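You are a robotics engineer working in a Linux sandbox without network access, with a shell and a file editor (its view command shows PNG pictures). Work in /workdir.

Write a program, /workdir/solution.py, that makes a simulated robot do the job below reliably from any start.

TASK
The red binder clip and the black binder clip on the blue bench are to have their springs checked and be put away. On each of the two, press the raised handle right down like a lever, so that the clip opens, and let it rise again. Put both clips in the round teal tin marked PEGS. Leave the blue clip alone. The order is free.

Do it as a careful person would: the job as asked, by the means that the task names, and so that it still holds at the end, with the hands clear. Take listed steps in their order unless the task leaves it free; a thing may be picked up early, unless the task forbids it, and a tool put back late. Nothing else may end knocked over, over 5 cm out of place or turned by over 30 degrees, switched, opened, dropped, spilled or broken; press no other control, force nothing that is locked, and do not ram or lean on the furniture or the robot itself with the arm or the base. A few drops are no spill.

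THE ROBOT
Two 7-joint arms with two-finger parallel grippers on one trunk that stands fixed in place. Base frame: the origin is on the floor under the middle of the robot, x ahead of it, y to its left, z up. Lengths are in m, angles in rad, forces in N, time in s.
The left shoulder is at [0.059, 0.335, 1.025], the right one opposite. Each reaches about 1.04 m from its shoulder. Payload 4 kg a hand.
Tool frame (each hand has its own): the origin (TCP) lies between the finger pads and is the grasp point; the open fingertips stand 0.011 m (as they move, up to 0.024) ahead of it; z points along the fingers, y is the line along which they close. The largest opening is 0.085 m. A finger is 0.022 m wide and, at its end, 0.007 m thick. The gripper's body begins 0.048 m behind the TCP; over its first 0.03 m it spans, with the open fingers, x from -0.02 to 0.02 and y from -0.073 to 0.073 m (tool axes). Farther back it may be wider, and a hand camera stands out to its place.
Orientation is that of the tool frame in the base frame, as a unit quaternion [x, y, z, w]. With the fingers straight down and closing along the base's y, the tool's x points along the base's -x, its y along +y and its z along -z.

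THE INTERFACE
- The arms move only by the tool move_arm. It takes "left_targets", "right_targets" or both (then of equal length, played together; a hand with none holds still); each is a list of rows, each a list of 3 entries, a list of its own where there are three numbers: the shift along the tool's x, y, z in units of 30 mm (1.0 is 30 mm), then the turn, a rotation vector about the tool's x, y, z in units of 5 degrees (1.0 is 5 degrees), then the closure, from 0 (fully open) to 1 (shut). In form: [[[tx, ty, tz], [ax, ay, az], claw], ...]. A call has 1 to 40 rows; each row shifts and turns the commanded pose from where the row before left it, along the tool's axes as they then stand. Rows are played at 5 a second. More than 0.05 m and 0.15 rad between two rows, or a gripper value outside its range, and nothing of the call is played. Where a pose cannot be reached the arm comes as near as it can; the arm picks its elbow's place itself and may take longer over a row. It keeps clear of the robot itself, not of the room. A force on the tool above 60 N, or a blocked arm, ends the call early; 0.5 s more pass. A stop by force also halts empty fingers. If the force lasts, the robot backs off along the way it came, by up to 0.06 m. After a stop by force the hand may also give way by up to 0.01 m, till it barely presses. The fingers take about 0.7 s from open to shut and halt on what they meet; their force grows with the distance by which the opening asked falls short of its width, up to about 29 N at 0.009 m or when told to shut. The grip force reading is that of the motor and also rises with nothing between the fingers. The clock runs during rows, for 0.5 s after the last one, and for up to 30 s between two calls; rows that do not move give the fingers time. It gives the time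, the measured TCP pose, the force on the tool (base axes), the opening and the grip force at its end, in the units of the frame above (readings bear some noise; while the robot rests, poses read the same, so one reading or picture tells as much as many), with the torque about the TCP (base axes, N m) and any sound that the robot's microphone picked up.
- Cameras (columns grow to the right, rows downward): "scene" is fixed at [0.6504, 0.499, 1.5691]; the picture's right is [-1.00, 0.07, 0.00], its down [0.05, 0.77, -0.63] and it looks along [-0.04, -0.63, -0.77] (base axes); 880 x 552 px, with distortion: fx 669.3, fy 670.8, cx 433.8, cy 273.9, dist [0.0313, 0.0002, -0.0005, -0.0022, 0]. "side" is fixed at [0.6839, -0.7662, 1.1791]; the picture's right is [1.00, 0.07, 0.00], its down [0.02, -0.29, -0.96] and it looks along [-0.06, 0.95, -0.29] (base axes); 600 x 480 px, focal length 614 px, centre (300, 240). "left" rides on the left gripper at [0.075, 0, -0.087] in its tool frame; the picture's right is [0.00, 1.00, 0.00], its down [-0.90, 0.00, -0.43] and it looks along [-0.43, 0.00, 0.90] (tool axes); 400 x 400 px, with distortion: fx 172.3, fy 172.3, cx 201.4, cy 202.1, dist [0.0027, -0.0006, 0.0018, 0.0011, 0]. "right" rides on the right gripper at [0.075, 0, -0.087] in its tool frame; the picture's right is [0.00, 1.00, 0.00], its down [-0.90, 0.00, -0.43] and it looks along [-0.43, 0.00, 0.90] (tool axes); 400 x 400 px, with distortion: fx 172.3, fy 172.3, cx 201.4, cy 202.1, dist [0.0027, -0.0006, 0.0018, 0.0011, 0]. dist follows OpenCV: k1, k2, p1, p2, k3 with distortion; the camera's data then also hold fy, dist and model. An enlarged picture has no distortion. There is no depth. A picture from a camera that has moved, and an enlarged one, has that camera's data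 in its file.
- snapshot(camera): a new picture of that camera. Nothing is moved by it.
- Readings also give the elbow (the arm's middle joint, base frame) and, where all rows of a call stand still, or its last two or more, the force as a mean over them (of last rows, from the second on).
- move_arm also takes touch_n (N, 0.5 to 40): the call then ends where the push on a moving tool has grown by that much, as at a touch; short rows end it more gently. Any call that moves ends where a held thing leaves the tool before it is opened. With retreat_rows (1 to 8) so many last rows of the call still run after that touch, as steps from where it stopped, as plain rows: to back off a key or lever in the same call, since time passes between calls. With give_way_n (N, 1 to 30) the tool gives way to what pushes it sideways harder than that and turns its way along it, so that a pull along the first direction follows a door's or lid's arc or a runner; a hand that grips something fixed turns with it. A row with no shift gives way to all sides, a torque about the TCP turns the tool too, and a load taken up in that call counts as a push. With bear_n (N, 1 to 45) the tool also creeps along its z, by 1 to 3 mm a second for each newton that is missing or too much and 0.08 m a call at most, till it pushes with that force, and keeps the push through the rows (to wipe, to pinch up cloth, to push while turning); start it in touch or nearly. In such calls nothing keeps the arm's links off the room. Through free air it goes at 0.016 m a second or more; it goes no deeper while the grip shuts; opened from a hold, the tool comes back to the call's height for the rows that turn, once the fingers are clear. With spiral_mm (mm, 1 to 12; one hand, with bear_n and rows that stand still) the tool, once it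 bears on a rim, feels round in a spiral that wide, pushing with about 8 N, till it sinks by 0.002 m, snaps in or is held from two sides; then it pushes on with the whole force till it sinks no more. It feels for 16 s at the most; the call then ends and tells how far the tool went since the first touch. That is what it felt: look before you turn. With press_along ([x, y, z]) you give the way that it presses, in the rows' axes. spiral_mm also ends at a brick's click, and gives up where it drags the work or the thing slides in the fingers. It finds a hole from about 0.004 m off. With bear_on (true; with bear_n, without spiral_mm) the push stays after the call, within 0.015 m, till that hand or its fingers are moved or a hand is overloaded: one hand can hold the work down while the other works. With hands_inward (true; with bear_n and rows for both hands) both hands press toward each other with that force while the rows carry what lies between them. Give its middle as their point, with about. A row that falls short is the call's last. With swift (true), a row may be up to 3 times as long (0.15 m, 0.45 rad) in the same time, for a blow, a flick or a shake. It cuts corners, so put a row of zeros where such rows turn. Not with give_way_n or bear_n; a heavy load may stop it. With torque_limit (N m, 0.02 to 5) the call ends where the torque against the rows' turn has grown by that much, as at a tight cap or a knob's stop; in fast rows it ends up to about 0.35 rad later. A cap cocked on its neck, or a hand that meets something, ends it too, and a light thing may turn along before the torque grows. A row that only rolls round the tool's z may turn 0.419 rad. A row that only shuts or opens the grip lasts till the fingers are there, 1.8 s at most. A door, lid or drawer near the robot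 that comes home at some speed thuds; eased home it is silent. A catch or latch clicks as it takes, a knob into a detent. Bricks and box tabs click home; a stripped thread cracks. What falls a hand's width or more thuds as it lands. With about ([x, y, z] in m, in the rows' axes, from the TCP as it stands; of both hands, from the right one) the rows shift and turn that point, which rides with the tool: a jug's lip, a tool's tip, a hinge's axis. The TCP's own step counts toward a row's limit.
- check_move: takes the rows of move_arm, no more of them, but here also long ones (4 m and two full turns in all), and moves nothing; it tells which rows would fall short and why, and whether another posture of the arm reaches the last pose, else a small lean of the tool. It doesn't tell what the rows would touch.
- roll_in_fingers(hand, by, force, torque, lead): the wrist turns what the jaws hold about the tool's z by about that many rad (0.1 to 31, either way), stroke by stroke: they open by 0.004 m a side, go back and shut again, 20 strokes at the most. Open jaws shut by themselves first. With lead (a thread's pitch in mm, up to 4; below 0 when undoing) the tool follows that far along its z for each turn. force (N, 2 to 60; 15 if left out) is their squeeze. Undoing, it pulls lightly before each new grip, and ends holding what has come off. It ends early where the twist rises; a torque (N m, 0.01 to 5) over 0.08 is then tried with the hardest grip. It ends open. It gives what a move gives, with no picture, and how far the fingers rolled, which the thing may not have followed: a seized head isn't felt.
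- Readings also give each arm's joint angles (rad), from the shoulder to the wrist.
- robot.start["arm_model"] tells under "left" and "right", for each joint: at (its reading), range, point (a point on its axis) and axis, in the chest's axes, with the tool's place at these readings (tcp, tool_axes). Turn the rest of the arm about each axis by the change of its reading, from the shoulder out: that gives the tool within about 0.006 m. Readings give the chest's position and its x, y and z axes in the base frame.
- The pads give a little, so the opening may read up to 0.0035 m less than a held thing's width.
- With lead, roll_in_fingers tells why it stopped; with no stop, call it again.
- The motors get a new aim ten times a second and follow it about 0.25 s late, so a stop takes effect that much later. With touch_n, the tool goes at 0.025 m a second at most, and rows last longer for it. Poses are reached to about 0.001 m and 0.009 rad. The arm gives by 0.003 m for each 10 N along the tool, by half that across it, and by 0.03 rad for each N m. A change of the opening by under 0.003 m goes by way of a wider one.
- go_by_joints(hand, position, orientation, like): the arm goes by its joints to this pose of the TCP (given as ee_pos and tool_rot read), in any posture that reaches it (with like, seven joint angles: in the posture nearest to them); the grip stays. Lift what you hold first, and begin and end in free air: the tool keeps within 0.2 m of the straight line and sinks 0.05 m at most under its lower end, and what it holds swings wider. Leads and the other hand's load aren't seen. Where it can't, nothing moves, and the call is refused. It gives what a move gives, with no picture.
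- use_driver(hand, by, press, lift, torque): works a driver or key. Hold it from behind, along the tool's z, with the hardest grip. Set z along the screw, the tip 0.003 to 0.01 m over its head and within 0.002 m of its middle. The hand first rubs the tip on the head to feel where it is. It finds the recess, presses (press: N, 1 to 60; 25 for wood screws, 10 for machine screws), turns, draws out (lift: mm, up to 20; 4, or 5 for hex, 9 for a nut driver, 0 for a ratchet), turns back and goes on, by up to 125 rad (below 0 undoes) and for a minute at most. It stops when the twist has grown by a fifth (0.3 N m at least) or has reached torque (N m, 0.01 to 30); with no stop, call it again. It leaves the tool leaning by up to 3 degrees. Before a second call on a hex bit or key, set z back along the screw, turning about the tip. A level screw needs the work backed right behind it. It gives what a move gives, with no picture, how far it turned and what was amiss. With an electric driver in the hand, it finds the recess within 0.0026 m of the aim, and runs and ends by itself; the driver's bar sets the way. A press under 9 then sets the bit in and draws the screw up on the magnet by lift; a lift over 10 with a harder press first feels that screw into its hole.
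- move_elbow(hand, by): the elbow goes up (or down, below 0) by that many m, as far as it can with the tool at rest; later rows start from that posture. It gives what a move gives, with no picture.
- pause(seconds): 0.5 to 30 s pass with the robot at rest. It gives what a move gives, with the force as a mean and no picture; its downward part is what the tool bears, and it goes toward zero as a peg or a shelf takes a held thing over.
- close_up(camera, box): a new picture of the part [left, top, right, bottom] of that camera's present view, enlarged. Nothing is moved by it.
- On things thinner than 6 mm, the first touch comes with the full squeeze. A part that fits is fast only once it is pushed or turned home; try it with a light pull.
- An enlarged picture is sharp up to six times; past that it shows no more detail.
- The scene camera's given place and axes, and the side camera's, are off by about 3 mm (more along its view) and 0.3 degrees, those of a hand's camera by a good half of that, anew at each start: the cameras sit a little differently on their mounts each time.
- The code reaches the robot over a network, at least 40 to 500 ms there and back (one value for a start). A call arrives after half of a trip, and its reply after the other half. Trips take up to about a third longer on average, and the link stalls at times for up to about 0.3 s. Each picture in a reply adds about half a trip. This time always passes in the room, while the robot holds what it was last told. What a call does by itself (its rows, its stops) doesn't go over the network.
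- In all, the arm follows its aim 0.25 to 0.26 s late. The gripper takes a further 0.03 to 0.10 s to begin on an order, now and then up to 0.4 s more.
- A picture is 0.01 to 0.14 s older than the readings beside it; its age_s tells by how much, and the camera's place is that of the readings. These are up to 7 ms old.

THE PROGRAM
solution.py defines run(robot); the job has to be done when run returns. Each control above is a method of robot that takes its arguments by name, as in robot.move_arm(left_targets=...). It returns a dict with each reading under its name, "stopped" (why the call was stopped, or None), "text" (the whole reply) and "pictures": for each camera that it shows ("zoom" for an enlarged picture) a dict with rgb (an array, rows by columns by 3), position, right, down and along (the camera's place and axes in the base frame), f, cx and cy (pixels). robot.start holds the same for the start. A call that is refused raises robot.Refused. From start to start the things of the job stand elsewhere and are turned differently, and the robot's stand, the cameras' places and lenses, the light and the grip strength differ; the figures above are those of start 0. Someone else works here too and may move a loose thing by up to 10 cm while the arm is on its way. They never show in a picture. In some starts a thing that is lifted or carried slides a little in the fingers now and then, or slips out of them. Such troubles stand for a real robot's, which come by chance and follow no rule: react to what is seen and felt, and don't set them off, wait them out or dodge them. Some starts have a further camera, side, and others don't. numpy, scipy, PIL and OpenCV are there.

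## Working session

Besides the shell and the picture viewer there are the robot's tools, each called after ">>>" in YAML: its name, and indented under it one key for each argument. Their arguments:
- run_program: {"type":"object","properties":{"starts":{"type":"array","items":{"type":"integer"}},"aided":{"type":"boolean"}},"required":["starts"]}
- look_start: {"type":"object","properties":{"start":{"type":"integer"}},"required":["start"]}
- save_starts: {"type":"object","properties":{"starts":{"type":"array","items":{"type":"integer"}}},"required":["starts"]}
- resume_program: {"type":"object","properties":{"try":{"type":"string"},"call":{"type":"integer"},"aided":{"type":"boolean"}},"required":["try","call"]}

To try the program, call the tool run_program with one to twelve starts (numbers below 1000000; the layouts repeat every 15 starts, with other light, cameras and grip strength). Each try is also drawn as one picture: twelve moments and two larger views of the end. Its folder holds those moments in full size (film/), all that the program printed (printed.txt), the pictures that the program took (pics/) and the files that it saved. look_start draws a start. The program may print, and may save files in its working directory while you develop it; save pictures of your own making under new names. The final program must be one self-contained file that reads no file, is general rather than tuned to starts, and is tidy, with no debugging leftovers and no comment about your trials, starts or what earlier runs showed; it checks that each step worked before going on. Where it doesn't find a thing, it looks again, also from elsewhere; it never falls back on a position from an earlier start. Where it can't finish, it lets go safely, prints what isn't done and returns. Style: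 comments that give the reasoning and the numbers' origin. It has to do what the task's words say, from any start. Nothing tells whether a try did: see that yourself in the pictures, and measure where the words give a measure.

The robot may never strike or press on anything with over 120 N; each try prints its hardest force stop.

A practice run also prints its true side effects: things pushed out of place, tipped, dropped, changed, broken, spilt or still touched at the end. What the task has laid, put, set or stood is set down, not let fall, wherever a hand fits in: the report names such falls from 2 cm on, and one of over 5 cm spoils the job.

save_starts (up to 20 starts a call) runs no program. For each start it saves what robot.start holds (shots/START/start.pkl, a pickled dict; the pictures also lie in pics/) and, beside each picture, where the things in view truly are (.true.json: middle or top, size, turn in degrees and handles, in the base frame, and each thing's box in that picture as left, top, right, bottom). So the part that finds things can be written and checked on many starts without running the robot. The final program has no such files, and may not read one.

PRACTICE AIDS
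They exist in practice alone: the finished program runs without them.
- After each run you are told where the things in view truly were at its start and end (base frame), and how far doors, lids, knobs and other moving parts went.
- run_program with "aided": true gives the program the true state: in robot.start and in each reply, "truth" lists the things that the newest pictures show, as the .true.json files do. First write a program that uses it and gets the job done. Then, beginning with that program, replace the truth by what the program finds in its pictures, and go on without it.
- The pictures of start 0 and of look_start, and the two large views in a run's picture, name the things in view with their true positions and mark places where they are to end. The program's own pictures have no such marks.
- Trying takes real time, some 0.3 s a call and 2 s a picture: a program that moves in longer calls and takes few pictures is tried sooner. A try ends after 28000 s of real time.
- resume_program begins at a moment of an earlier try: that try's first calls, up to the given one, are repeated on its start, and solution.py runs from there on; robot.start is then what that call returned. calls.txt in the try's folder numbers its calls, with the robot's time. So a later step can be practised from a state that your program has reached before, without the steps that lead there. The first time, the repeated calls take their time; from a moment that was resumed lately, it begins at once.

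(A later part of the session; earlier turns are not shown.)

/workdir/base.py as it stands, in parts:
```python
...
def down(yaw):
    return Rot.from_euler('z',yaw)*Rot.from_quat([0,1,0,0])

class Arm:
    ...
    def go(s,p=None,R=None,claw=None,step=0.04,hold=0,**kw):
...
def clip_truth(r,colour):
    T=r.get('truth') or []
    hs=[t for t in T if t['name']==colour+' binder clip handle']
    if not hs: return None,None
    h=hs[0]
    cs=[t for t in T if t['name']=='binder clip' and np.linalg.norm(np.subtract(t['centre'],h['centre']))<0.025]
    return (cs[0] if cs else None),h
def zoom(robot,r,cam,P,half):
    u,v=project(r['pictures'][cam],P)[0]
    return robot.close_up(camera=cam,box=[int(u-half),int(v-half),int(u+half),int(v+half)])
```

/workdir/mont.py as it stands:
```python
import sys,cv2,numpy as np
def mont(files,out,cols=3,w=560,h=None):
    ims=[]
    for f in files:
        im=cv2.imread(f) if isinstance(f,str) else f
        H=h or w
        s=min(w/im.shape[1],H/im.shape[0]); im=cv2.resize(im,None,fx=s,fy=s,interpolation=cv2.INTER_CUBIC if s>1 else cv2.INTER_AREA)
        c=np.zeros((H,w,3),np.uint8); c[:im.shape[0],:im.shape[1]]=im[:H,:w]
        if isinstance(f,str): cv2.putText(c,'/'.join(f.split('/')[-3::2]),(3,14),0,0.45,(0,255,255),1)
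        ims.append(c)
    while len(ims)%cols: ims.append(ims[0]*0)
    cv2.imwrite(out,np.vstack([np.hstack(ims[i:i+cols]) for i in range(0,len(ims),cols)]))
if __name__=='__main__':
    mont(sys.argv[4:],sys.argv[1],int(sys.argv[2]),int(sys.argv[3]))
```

>>> run_program:
  starts: [0]
  aided: true

```text
start 0: the program ran to its end; ended at 37 s after 53 calls; force stops 0; side effects: none; picture: runs/003_start0/film.png
truly, at the start (base frame, m): red binder clip handle middle [0.739, 0.174, 0.772], turned to -0.0 degrees (shut 0.0, open 32.0); black binder clip handle middle [0.651, -0.09, 0.772], turned to -0.0 degrees (shut 0.0, open 32.0); binder clip middle [0.734, 0.165, 0.772], turned 149.0 degrees; peg tin middle [0.841, -0.037, 0.786], turned 158.0 degrees; binder clip middle [0.657, -0.098, 0.772], turned -141.0 degrees; blue binder clip handle middle [0.594, -0.001, 0.772], turned to -0.0 degrees (shut 0.0, open 32.0); black fabric weight middle [0.612, 0.34, 0.766], turned -85.0 degrees; ribbon roll middle [0.662, 0.278, 0.774], turned -90.0 degrees; binder clip middle [0.604, 0.0, 0.772], turned -90.0 degrees; lid middle [0.79, 0.242, 0.923], turned -115.0 degrees; nozzle cap middle [0.765, 0.3, 0.898], turned -112.0 degrees; glue nozzle middle [0.765, 0.3, 0.886], turned -112.0 degrees; pin tin lid middle [0.726, 0.369, 0.867], turned to -0.0 degrees (shut 0.0, open 120.0); lining roll middle [0.585, 0.537, 0.895], turned 50.0 degrees; stiffener bottle middle [0.79, 0.242, 0.844], turned -115.0 degrees; pin tin middle [0.73, 0.368, 0.814], turned -105.0 degrees
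truly, at the end (base frame, m): red binder clip handle middle [0.739, 0.174, 0.772], turned to -0.0 degrees (shut 0.0, open 32.0); black binder clip handle middle [0.653, -0.092, 0.772], turned to -0.0 degrees (shut 0.0, open 32.0); binder clip middle [0.734, 0.165, 0.772], turned 149.0 degrees; peg tin middle [0.841, -0.037, 0.786], turned 158.0 degrees; binder clip middle [0.66, -0.099, 0.772], turned -138.0 degrees; binder clip middle [0.604, 0.0, 0.772], turned -90.0 degrees; blue binder clip handle middle [0.594, -0.001, 0.772], turned to -0.0 degrees (shut 0.0, open 32.0); floral fabric piece middle [0.711, -0.423, 0.773]; stiffener bottle middle [0.79, 0.242, 0.844], turned -115.0 degrees; lid middle [0.79, 0.242, 0.923], turned -115.0 degrees; striped rag middle [1.027, -0.053, 0.773]; ribbon roll middle [0.662, 0.278, 0.774], turned -90.0 degrees; black fabric weight middle [0.612, 0.34, 0.766], turned -85.0 degrees; glue nozzle middle [0.765, 0.3, 0.886], turned -112.0 degrees; nozzle cap middle [0.765, 0.3, 0.898], turned -112.0 degrees; spare glue bottle middle [0.765, 0.3, 0.818], turned -112.0 degrees
truly, parts that move: red binder clip handle turns from 0 (shut) to 32 (open) degrees: -0 at the start, -0 to -0 on the way, -0 at the end; black binder clip handle turns from 0 (shut) to 32 (open) degrees: -0 at the start, -0 to 23.2 on the way, -0 at the end; blue binder clip handle turns from 0 (shut) to 32 (open) degrees: -0 at the start, -0 to -0 on the way, -0 at the end; pin tin lid turns from 0 (shut) to 120 (open) degrees: -0 at the start, -0 to -0 on the way, -0 at the end
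08 gf 16.3 F [0.4, 0.4, -0.9] None t 27.7 []
asked 0.014
    {'name': 'binder clip', 'centre': [0.659, -0.099, 0.773], 'size': [0.041, 0.019, 0.025], 'yaw': -132.0, 'tilt': 0, 'foot_top_z': [0.76, 0.785]} {'name': 'black binder clip handle', 'centre': [0.651, -0.092, 0.773], 'moves': 'turns', 'axis': [0.0, -0.01, -1.0], 'pivot': [0.652, -0.092, 0.773], 'now': 18.5, 'shut_open': [0.0, 32.0]}
go right [ 0.6657 -0.0865  0.789 ] -> [0.6659, -0.0876, 0.7903] [-0.333, 0.943, -0.002, 0.0] w 0.0232 gf 11.8 F [0.3, -0.3, -0.1] None t 29.6 []
asked 0.018
    {'name': 'binder clip', 'centre': [0.659, -0.099, 0.773], 'size': [0.041, 0.019, 0.025], 'yaw': -135.0, 'tilt': 0, 'foot_top_z': [0.76, 0.785]} {'name': 'black binder clip handle', 'centre': [0.652, -0.092, 0.773], 'moves': 'turns', 'axis': [0.0, -0.01, -1.0], 'pivot': [0.653, -0.092, 0.773], 'now': 8.4, 'shut_open': [0.0, 32.0]}
go right [ 0.6657 -0.0865  0.789 ] -> [0.6659, -0.0876, 0.7904] [-0.333, 0.943, -0.002, 0.0] w 0.026 gf 8.5 F [0.2, -0.2, 0.3] None t 31.6 []
asked 0.022
    {'name': 'binder clip', 'centre': [0.66, -0.099, 0.773], 'size': [0.041, 0.019, 0.025], 'yaw': -138.0, 'tilt': 0, 'foot_top_z': [0.76, 0.785]} {'name': 'black binder clip handle', 'centre': [0.653, -0.092, 0.773], 'moves': 'turns', 'axis': [0.0, 0.0, -1.0], 'pivot': [0.654, -0.092, 0.773], 'now': -0.0, 'shut_open': [0.0, 32.0]}
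go right [ 0.6657 -0.0865  0.789 ] -> [0.6659, -0.0876, 0.7904] [-0.333, 0.943, -0.002, 0.0] w 0.0262 gf 0.0 F [-0.5, -1.3, -0.4] None t 33.5 []
asked 0.026
    {'name': 'binder clip', 'centre': [0.66, -0.099, 0.772], 'size': [0.041, 0.019, 0.025], 'yaw': -138.0, 'tilt': 0, 'foot_top_z': [0.76, 0.785]} {'name': 'black binder clip handle', 'centre': [0.653, -0.092, 0.772], 'moves': 'turns', 'axis': [0.0, 0.0, -1.0], 'pivot': [0.654, -0.092, 0.772], 'now': -0.0, 'shut_open': [0.0, 32.0]}
go right [ 0.6657 -0.0865  0.789 ] -> [0.6659, -0.0876, 0.7904] [-0.333, 0.943, -0.002, 0.0] w 0.0355 gf 0.0 F [0.1, 0.0, -0.7] None t 35.8 []
asked 0.035
    {'name': 'binder clip', 'centre': [0.66, -0.099, 0.772], 'size': [0.041, 0.019, 0.025], 'yaw': -138.0, 'tilt': 0, 'foot_top_z': [0.76, 0.785]} {'name': 'black binder clip handle', 'centre': [0.653, -0.092, 0.772], 'moves': 'turns', 'axis': [0.0, 0.0, -1.0], 'pivot': [0.654, -0.092, 0.772], 'now': -0.0, 'shut_open': [0.0, 32.0]}
go right [ 0.6657 -0.0865  0.86  ] -> [0.6662, -0.0898, 0.8621] [-0.333, 0.943, -0.001, 0.0] w 0.0355 gf 0.1 F [-1.3, -0.3, -0.5] None t 37.4 []
```

```bash
cd /workdir; grep -o "asked.*\|w 0.*F [^]]*\]\|'now': [-0-9.]*\|'yaw': [-0-9.]*" runs/003_start0/printed.txt | paste -sd' ' | sed 's/w 0/\nw 0/g'; ls runs/003_start0/pics/*.png | tr '\n' ' '
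```

```text
w 0.0429 gf 0.0 F [-0.5, -1.1, 0.3] 
w 0.0429 gf 0.1 F [0.5, -0.1, -1.3] 
w 0.0429 gf 0.1 F [0.0, 0.4, -0.6] 'yaw': -141.0 'now': -0.0 
w 0.03 gf 0.0 F [0.2, -1.1, -0.4] asked 0.03 'yaw': -141.0 'now': -0.0 
w 0.0262 gf 0.1 F [0.2, -0.5, 1.1] asked 0.026 'yaw': -143.0 'now': -0.0 
w 0.0262 gf 8.7 F [-0.5, -0.2, -0.1] asked 0.022 'yaw': -143.0 'now': 0.2 
w 0.0228 gf 13.4 F [0.5, -0.2, 0.2] asked 0.018 'yaw': -141.0 'now': 10.9 
w 0.0213 gf 17.8 F [0.0, 0.9, -0.5] asked 0.014 'yaw': -140.0 'now': 14.3 
w 0.0189 gf 22.1 F [-0.2, -0.2, 0.9] asked 0.01 'yaw': -131.0 'now': 23.1 
w 0.0189 gf 22.0 F [1.0, -0.2, 0.4] asked 0.006 'yaw': -131.0 'now': 23.2 
w 0.0189 gf 22.5 F [0.2, 0.1, 0.9] asked 0.0 'yaw': -131.0 'now': 23.2 
w 0.0189 gf 22.4 F [-0.4, 0.6, -0.3] asked 0.01 'yaw': -131.0 'now': 23.2 
w 0.0208 gf 16.3 F [0.4, 0.4, -0.9] asked 0.014 'yaw': -132.0 'now': 18.5 
w 0.0232 gf 11.8 F [0.3, -0.3, -0.1] asked 0.018 'yaw': -135.0 'now': 8.4 
w 0.026 gf 8.5 F [0.2, -0.2, 0.3] asked 0.022 'yaw': -138.0 'now': -0.0 
w 0.0262 gf 0.0 F [-0.5, -1.3, -0.4] asked 0.026 'yaw': -138.0 'now': -0.0 
w 0.0355 gf 0.0 F [0.1, 0.0, -0.7] asked 0.035 'yaw': -138.0 'now': -0.0 
w 0.0355 gf 0.1 F [-1.3, -0.3, -0.5]
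runs/003_start0/pics/000_left.png runs/003_start0/pics/000_right.png runs/003_start0/pics/000_scene.png runs/003_start0/pics/000_side.png runs/003_start0/pics/003_side.png runs/003_start0/pics/004_zoom.png runs/003_start0/pics/007_right.png runs/003_start0/pics/008_zoom.png runs/003_start0/pics/010_right.png runs/003_start0/pics/011_zoom.png runs/003_start0/pics/014_right.png runs/003_start0/pics/015_zoom.png runs/003_start0/pics/016_zoom.png runs/003_start0/pics/018_right.png runs/003_start0/pics/019_zoom.png runs/003_start0/pics/021_right.png runs/003_start0/pics/022_zoom.png runs/003_start0/pics/025_right.png runs/003_start0/pics/026_zoom.png runs/003_start0/pics/028_right.png runs/003_start0/pics/029_zoom.png runs/003_start0/pics/031_right.png runs/003_start0/pics/032_zoom.png runs/003_start0/pics/035_right.png runs/003_start0/pics/036_zoom.png runs/003_start0/pics/037_zoom.png runs/003_start0/pics/039_right.png runs/003_start0/pics/040_zoom.png runs/003_start0/pics/042_right.png runs/003_start0/pics/043_zoom.png runs/003_start0/pics/046_right.png runs/003_start0/pics/047_zoom.png runs/003_start0/pics/049_right.png runs/003_start0/pics/050_zoom.png runs/003_start0/pics/052_right.png runs/003_start0/pics/053_zoom.png runs/003_start0/pics/054_zoom.png runs/003_start0/pics/057_right.png runs/003_start0/pics/058_zoom.png 
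```

```bash
cd /workdir; P=runs/003_start0/pics; python3 mont.py pics/m1.png 3 560 $P/004_zoom.png $P/016_zoom.png $P/037_zoom.png $P/007_right.png $P/008_zoom.png $P/015_zoom.png $P/022_zoom.png $P/036_zoom.png $P/050_zoom.png
```

```text
(no output)
```

View /workdir/pics/m1.png

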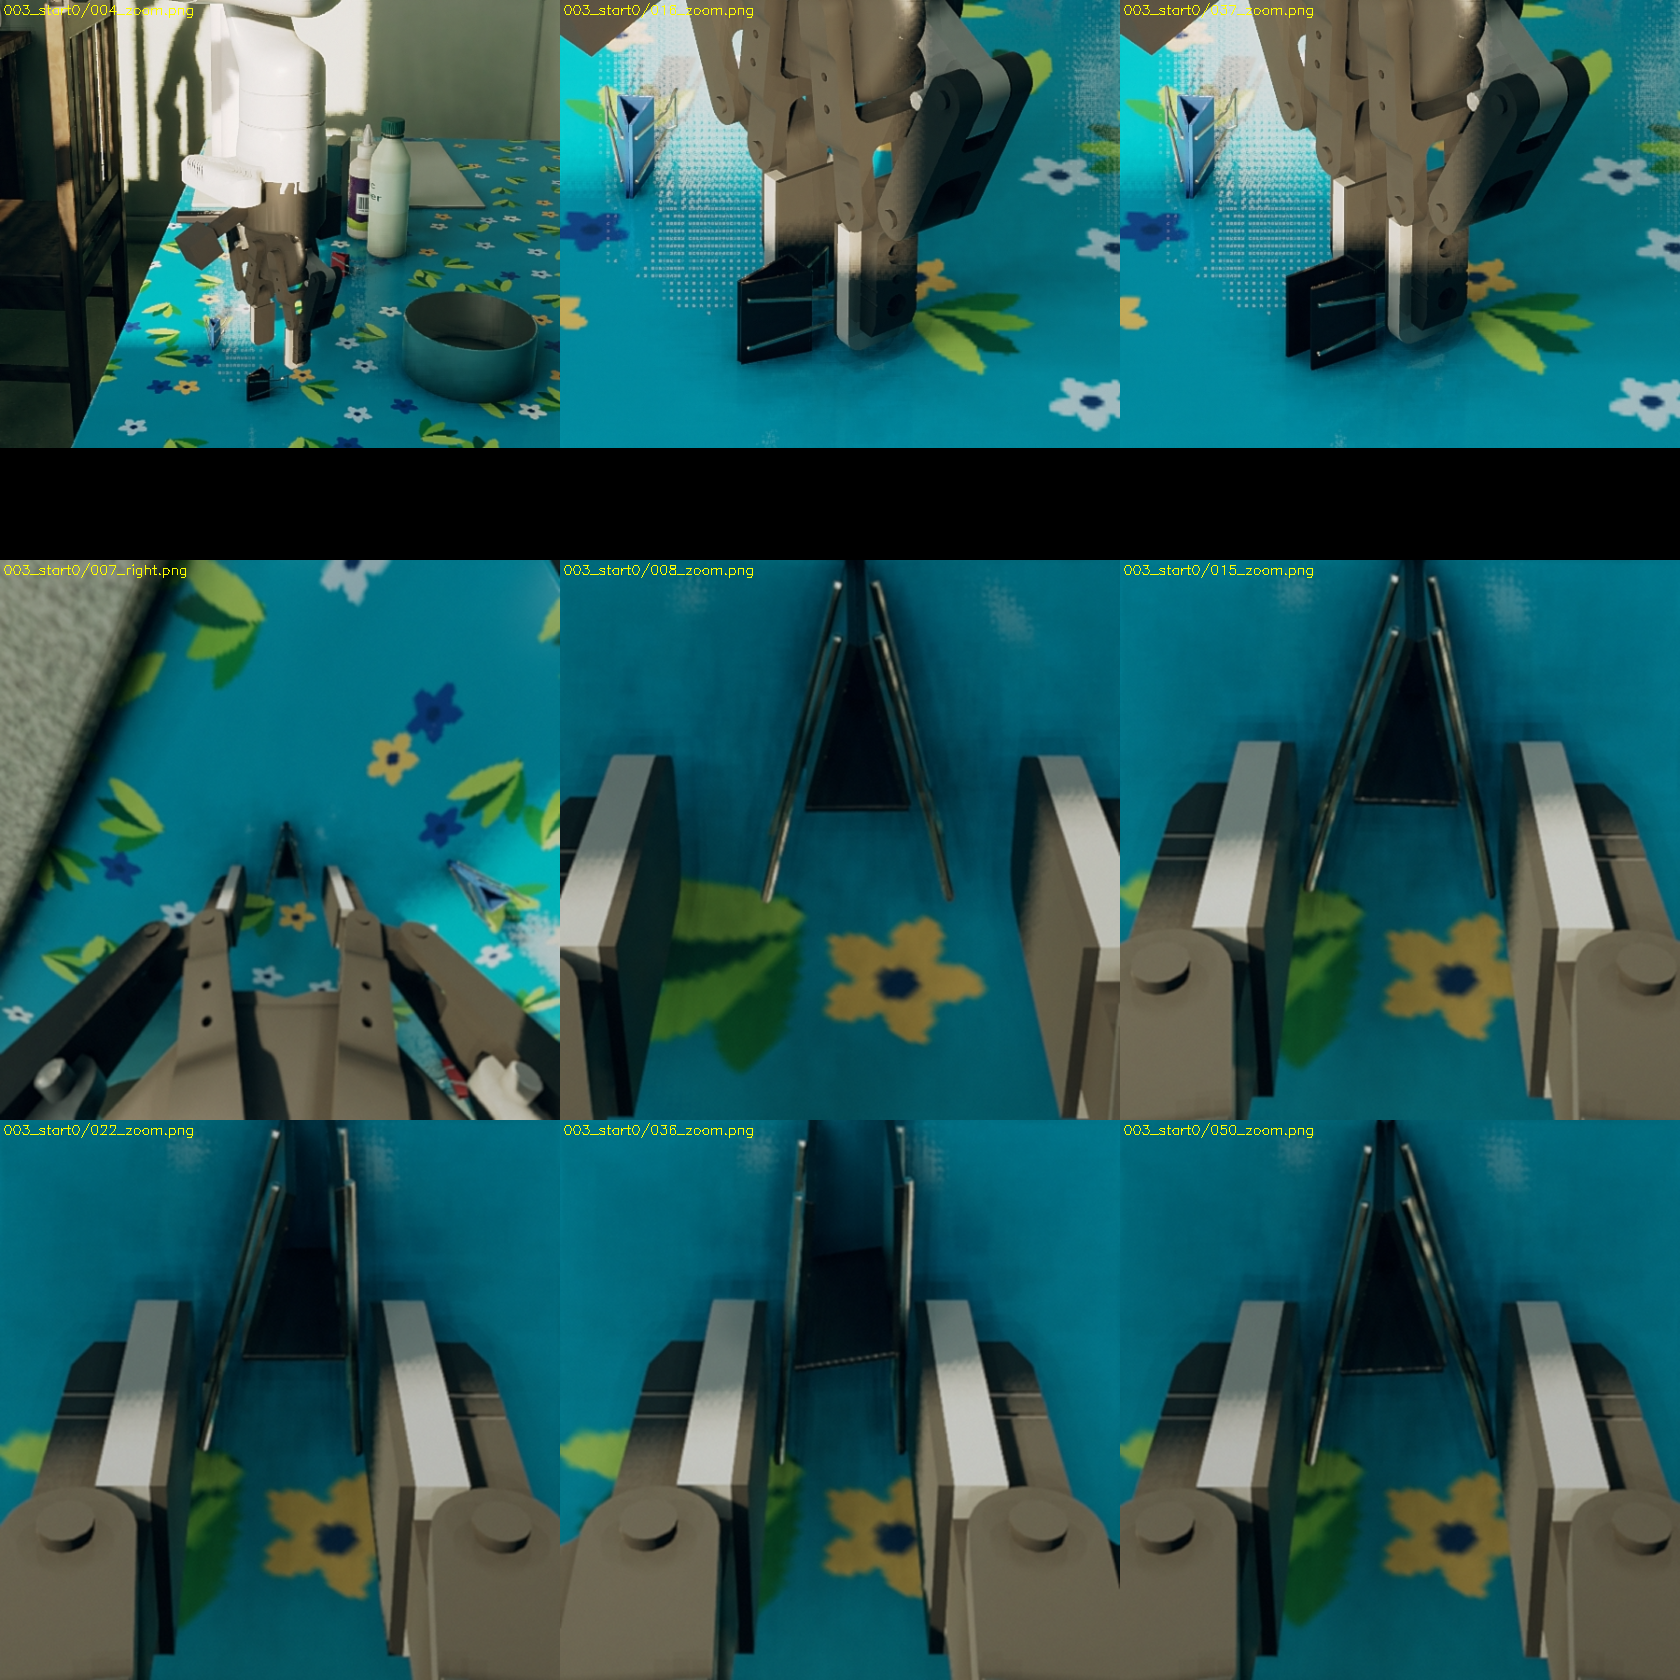

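```bash
cd /workdir; cat > exp3.py <<'E'
def run(robot):
    r0=r=robot.start
    c,h=clip_truth(r,'black')
    yaw=np.radians(c['yaw']); Rc=Rot.from_euler('z',yaw)
    C=np.array(c['centre'])
    a=Arm(robot,'right',r)
    R=down(yaw+np.pi)   # tool x along the nose
    def look(P,side=True):
        s=robot.snapshot(camera='right')
        z=zoom(robot,s,'right',P,45)
        if side: zoom(robot,r0,'side',P+[0,0,0.02],50)
        c,h=clip_truth(s,'black'); print('   ',c,h)
        return c,h
    # bench touch
    p=C+Rc.apply([0.004,-0.045,0])
    a.go([p[0],p[1],0.86],R,1.0)
    a.go([p[0],p[1],0.795],hold=2,step=0.02)
    r=a.go([p[0],p[1],0.775],step=0.002,touch_n=4)
    zt=r['right_ee_pos'][2]; a.p=np.array(r['right_ee_pos'])
    zoom(robot,r0,'side',np.r_[p[:2],0.79],50)
    a.go([p[0],p[1],zt+0.020],hold=2,step=0.01)
    p=C+Rc.apply([0.004,-0.02,0])
    a.go([p[0],p[1],zt+0.020],hold=2,step=0.005)
    look(C)
    for y in (-0.012,-0.008,-0.004,0):
        p=C+Rc.apply([0.004,y,0])
        a.go([p[0],p[1],zt+0.020],hold=2,step=0.002)
        c,h=look(C)
    a.go([p[0],p[1],0.83],claw=1)
    c,h=look(C)
E
cat base.py exp3.py > solution.py
```

```text
(no output)
```

>>> run_program:
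  starts: [0]
  aided: true

```text
start 0: the program ran to its end; ended at 25 s after 29 calls; force stops 0; side effects: none; picture: runs/004_start0/film.png
truly, at the start (base frame, m): red binder clip handle middle [0.739, 0.174, 0.772], turned to -0.0 degrees (shut 0.0, open 32.0); black binder clip handle middle [0.651, -0.09, 0.772], turned to -0.0 degrees (shut 0.0, open 32.0); binder clip middle [0.734, 0.165, 0.772], turned 149.0 degrees; peg tin middle [0.841, -0.037, 0.786], turned 158.0 degrees; binder clip middle [0.657, -0.098, 0.772], turned -141.0 degrees; blue binder clip handle middle [0.594, -0.001, 0.772], turned to -0.0 degrees (shut 0.0, open 32.0); black fabric weight middle [0.612, 0.34, 0.766], turned -85.0 degrees; ribbon roll middle [0.662, 0.278, 0.774], turned -90.0 degrees; binder clip middle [0.604, 0.0, 0.772], turned -90.0 degrees; lid middle [0.79, 0.242, 0.923], turned -115.0 degrees; nozzle cap middle [0.765, 0.3, 0.898], turned -112.0 degrees; glue nozzle middle [0.765, 0.3, 0.886], turned -112.0 degrees; pin tin lid middle [0.726, 0.369, 0.867], turned to -0.0 degrees (shut 0.0, open 120.0); lining roll middle [0.585, 0.537, 0.895], turned 50.0 degrees; stiffener bottle middle [0.79, 0.242, 0.844], turned -115.0 degrees; pin tin middle [0.73, 0.368, 0.814], turned -105.0 degrees
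truly, at the end (base frame, m): red binder clip handle middle [0.739, 0.174, 0.772], turned to -0.0 degrees (shut 0.0, open 32.0); black binder clip handle middle [0.658, -0.103, 0.772], turned to -0.0 degrees (shut 0.0, open 32.0); binder clip middle [0.734, 0.165, 0.772], turned 149.0 degrees; peg tin middle [0.841, -0.037, 0.786], turned 158.0 degrees; binder clip middle [0.665, -0.111, 0.772], turned -141.0 degrees; binder clip middle [0.604, 0.0, 0.772], turned -90.0 degrees; blue binder clip handle middle [0.594, -0.001, 0.772], turned to -0.0 degrees (shut 0.0, open 32.0); floral fabric piece middle [0.711, -0.423, 0.773]; stiffener bottle middle [0.79, 0.242, 0.844], turned -115.0 degrees; striped rag middle [1.027, -0.053, 0.773]; lid middle [0.79, 0.242, 0.923], turned -115.0 degrees; ribbon roll middle [0.662, 0.278, 0.774], turned -90.0 degrees; black fabric weight middle [0.612, 0.34, 0.766], turned -85.0 degrees; nozzle cap middle [0.765, 0.3, 0.898], turned -112.0 degrees; glue nozzle middle [0.765, 0.3, 0.886], turned -112.0 degrees; pin tin lid middle [0.726, 0.369, 0.867], turned to -0.0 degrees (shut 0.0, open 120.0)
truly, parts that move: red binder clip handle turns from 0 (shut) to 32 (open) degrees: -0 at the start, -0 to -0 on the way, -0 at the end; black binder clip handle turns from 0 (shut) to 32 (open) degrees: -0 at the start, -0 to -0 on the way, -0 at the end; blue binder clip handle turns from 0 (shut) to 32 (open) degrees: -0 at the start, -0 to -0 on the way, -0 at the end; pin tin lid turns from 0 (shut) to 120 (open) degrees: -0 at the start, -0 to -0 on the way, -0 at the end
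0, -1.0], 'pivot': [0.652, -0.09, 0.772], 'now': -0.0, 'shut_open': [0.0, 32.0]}
go right [ 0.6463 -0.0912  0.804 ] -> [0.6475, -0.0915, 0.8045] [-0.335, 0.942, -0.002, -0.002] w 0.0001 gf 20.9 F [-1.3, -0.4, 1.9] None t 15.0 []
    {'name': 'binder clip', 'centre': [0.659, -0.1, 0.772], 'size': [0.041, 0.019, 0.025], 'yaw': -140.0, 'tilt': 11, 'foot_top_z': [0.758, 0.787]} {'name': 'black binder clip handle', 'centre': [0.652, -0.093, 0.774], 'moves': 'turns', 'axis': [-0.1, 0.17, -0.98], 'pivot': [0.654, -0.093, 0.774], 'now': -0.0, 'shut_open': [0.0, 32.0]}
go right [ 0.6489 -0.0943  0.804 ] -> [0.6482, -0.095, 0.8033] [-0.335, 0.942, -0.002, -0.002] w 0.0001 gf 21.5 F [-0.2, 0.4, 0.8] None t 17.4 []
    {'name': 'binder clip', 'centre': [0.662, -0.106, 0.772], 'size': [0.041, 0.019, 0.025], 'yaw': -141.0, 'tilt': 0, 'foot_top_z': [0.76, 0.785]} {'name': 'black binder clip handle', 'centre': [0.655, -0.098, 0.772], 'moves': 'turns', 'axis': [0.0, 0.0, -1.0], 'pivot': [0.656, -0.099, 0.772], 'now': -0.0, 'shut_open': [0.0, 32.0]}
go right [ 0.6514 -0.0974  0.804 ] -> [0.6504, -0.0983, 0.8039] [-0.334, 0.943, -0.002, -0.002] w 0.0001 gf 21.1 F [0.4, 0.2, -0.1] None t 19.9 []
    {'name': 'binder clip', 'centre': [0.663, -0.109, 0.773], 'size': [0.041, 0.019, 0.025], 'yaw': -141.0, 'tilt': 2, 'foot_top_z': [0.76, 0.785]} {'name': 'black binder clip handle', 'centre': [0.656, -0.101, 0.773], 'moves': 'turns', 'axis': [-0.01, 0.03, -1.0], 'pivot': [0.657, -0.101, 0.773], 'now': -0.0, 'shut_open': [0.0, 32.0]}
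go right [ 0.6539 -0.1005  0.804 ] -> [0.6525, -0.1007, 0.8041] [-0.335, 0.942, -0.002, -0.003] w 0.0001 gf 20.7 F [0.0, 0.0, 0.7] None t 22.1 []
    {'name': 'binder clip', 'centre': [0.665, -0.111, 0.773], 'size': [0.041, 0.019, 0.025], 'yaw': -141.0, 'tilt': 3, 'foot_top_z': [0.759, 0.786]} {'name': 'black binder clip handle', 'centre': [0.658, -0.103, 0.773], 'moves': 'turns', 'axis': [-0.02, 0.05, -1.0], 'pivot': [0.659, -0.103, 0.773], 'now': -0.0, 'shut_open': [0.0, 32.0]}
go right [ 0.6539 -0.1005  0.83  ] -> [0.6526, -0.1007, 0.831] [-0.335, 0.942, -0.002, -0.002] w 0.0001 gf 21.3 F [-0.2, -0.1, 0.7] None t 23.7 []
    {'name': 'binder clip', 'centre': [0.665, -0.111, 0.772], 'size': [0.041, 0.019, 0.025], 'yaw': -141.0, 'tilt': 0, 'foot_top_z': [0.76, 0.785]} {'name': 'black binder clip handle', 'centre': [0.658, -0.103, 0.772], 'moves': 'turns', 'axis': [0.0, 0.0, -1.0], 'pivot': [0.659, -0.103, 0.772], 'now': -0.0, 'shut_open': [0.0, 32.0]}
```

```bash
cd /workdir; P=runs/004_start0/pics; cut -c1-170 runs/004_start0/printed.txt | head -12; python3 mont.py pics/m1.png 4 420 $(ls $P/*zoom.png | head -8)
```

```text
go right [ 0.6256 -0.0655  0.86  ] -> [0.6249, -0.0673, 0.8626] [-0.335, 0.942, -0.002, -0.002] w 0.0001 gf 21.1 F [-0.6, -1.4, 0.4] None t 3.3 []
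go right [ 0.6256 -0.0655  0.795 ] -> [0.627, -0.0666, 0.7949] [-0.334, 0.943, -0.002, -0.002] w 0.0001 gf 20.7 F [0.5, -0.1, -1.3] None t 6.0 []
go right [ 0.6256 -0.0655  0.775 ] -> [0.6249, -0.066, 0.784] [-0.334, 0.943, -0.002, -0.002] w 0.0001 gf 21.2 F [0.1, -0.9, 0.2] stopped in row 9 (right hand): the force
go right [ 0.6256 -0.0655  0.804 ] -> [0.6255, -0.0651, 0.8043] [-0.335, 0.942, -0.002, -0.002] w 0.0001 gf 20.4 F [0.7, 0.1, -0.3] None t 10.3 []
go right [ 0.6413 -0.085   0.804 ] -> [0.6419, -0.0858, 0.803] [-0.334, 0.943, -0.002, -0.002] w 0.0001 gf 21.0 F [0.3, 0.2, -0.5] None t 12.4 []
    {'name': 'binder clip', 'centre': [0.657, -0.098, 0.772], 'size': [0.041, 0.019, 0.025], 'yaw': -141.0, 'tilt': 0, 'foot_top_z': [0.76, 0.785]} {'name': 'black binder
go right [ 0.6463 -0.0912  0.804 ] -> [0.6475, -0.0915, 0.8045] [-0.335, 0.942, -0.002, -0.002] w 0.0001 gf 20.9 F [-1.3, -0.4, 1.9] None t 15.0 []
    {'name': 'binder clip', 'centre': [0.659, -0.1, 0.772], 'size': [0.041, 0.019, 0.025], 'yaw': -140.0, 'tilt': 11, 'foot_top_z': [0.758, 0.787]} {'name': 'black binder
go right [ 0.6489 -0.0943  0.804 ] -> [0.6482, -0.095, 0.8033] [-0.335, 0.942, -0.002, -0.002] w 0.0001 gf 21.5 F [-0.2, 0.4, 0.8] None t 17.4 []
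    {'name': 'binder clip', 'centre': [0.662, -0.106, 0.772], 'size': [0.041, 0.019, 0.025], 'yaw': -141.0, 'tilt': 0, 'foot_top_z': [0.76, 0.785]} {'name': 'black binder
go right [ 0.6514 -0.0974  0.804 ] -> [0.6504, -0.0983, 0.8039] [-0.334, 0.943, -0.002, -0.002] w 0.0001 gf 21.1 F [0.4, 0.2, -0.1] None t 19.9 []
    {'name': 'binder clip', 'centre': [0.663, -0.109, 0.773], 'size': [0.041, 0.019, 0.025], 'yaw': -141.0, 'tilt': 2, 'foot_top_z': [0.76, 0.785]} {'name': 'black binder
```

View /workdir/pics/m1.png

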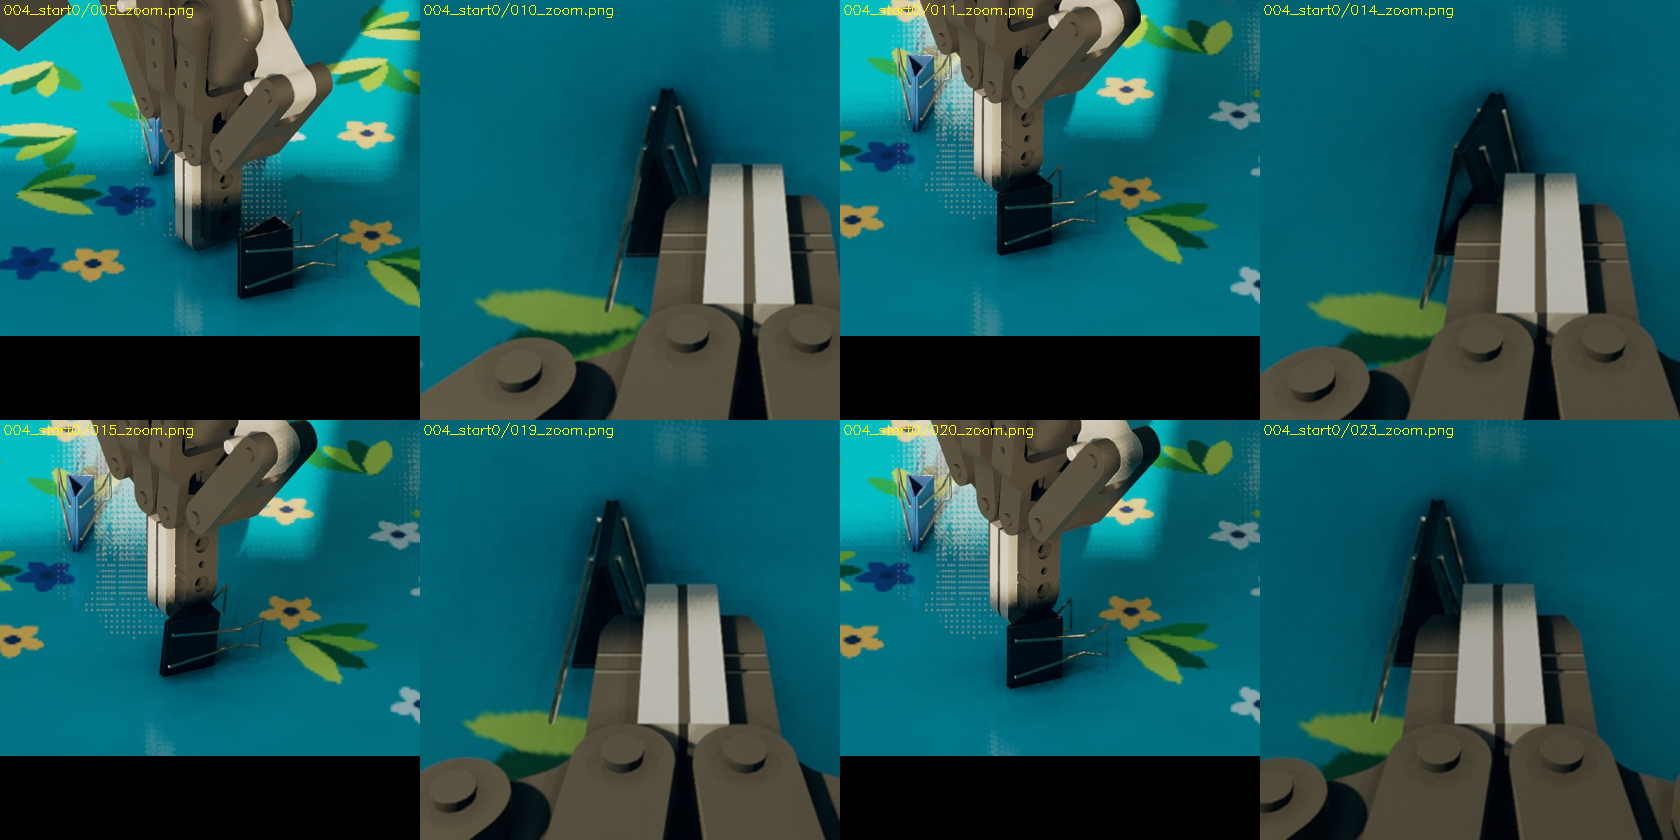

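```bash
cd /workdir; cat > exp4.py <<'E'
def run(robot):
    r0=r=robot.start
    c,h=clip_truth(r,'black')
    yaw=np.radians(c['yaw']); Rc=Rot.from_euler('z',yaw)
    C=np.array(c['centre']); C[2]=0.76
    O=C+Rc.apply([0.0,-0.003,0])   # middle of back
    a=Arm(robot,'right',r)
    def pick(y):
        y=(y+np.pi)%(2*np.pi)-np.pi
        # J7 range: tool yaw from about -0.3 .. +5.9 (clockwise from above is the long way)
        return y if -np.pi<=y<=0.0 else y-np.pi
    y0=pick(yaw+np.radians(-14))
    R=down(y0)
    def look(P,side=True):
        s=robot.snapshot(camera='right')
        z=zoom(robot,s,'right',P,45)
        if side: zoom(robot,r0,'side',P+[0,0,0.02],50)
        c,h=clip_truth(s,'black'); print('   ',c,h)
        return c,h
    Rf=Rot.from_euler('z',yaw-np.radians(14))
    def P(d,hh): return O+Rf.apply([0.002,-0.0075-0.0075+d,hh+0.024])
    p=P(-0.008,0.012)
    a.go([p[0],p[1],0.86],R,1.0)
    a.go(P(-0.008,0.012),hold=2,step=0.02)
    look(C)
    a.go(P(0.016,0.028),hold=2,step=0.004)
    c,h=look(C)
    a.go(a.p+[0,0,0.03])
    c,h=look(C)
E
cat base.py exp4.py > solution.py
```

```text
(no output)
```

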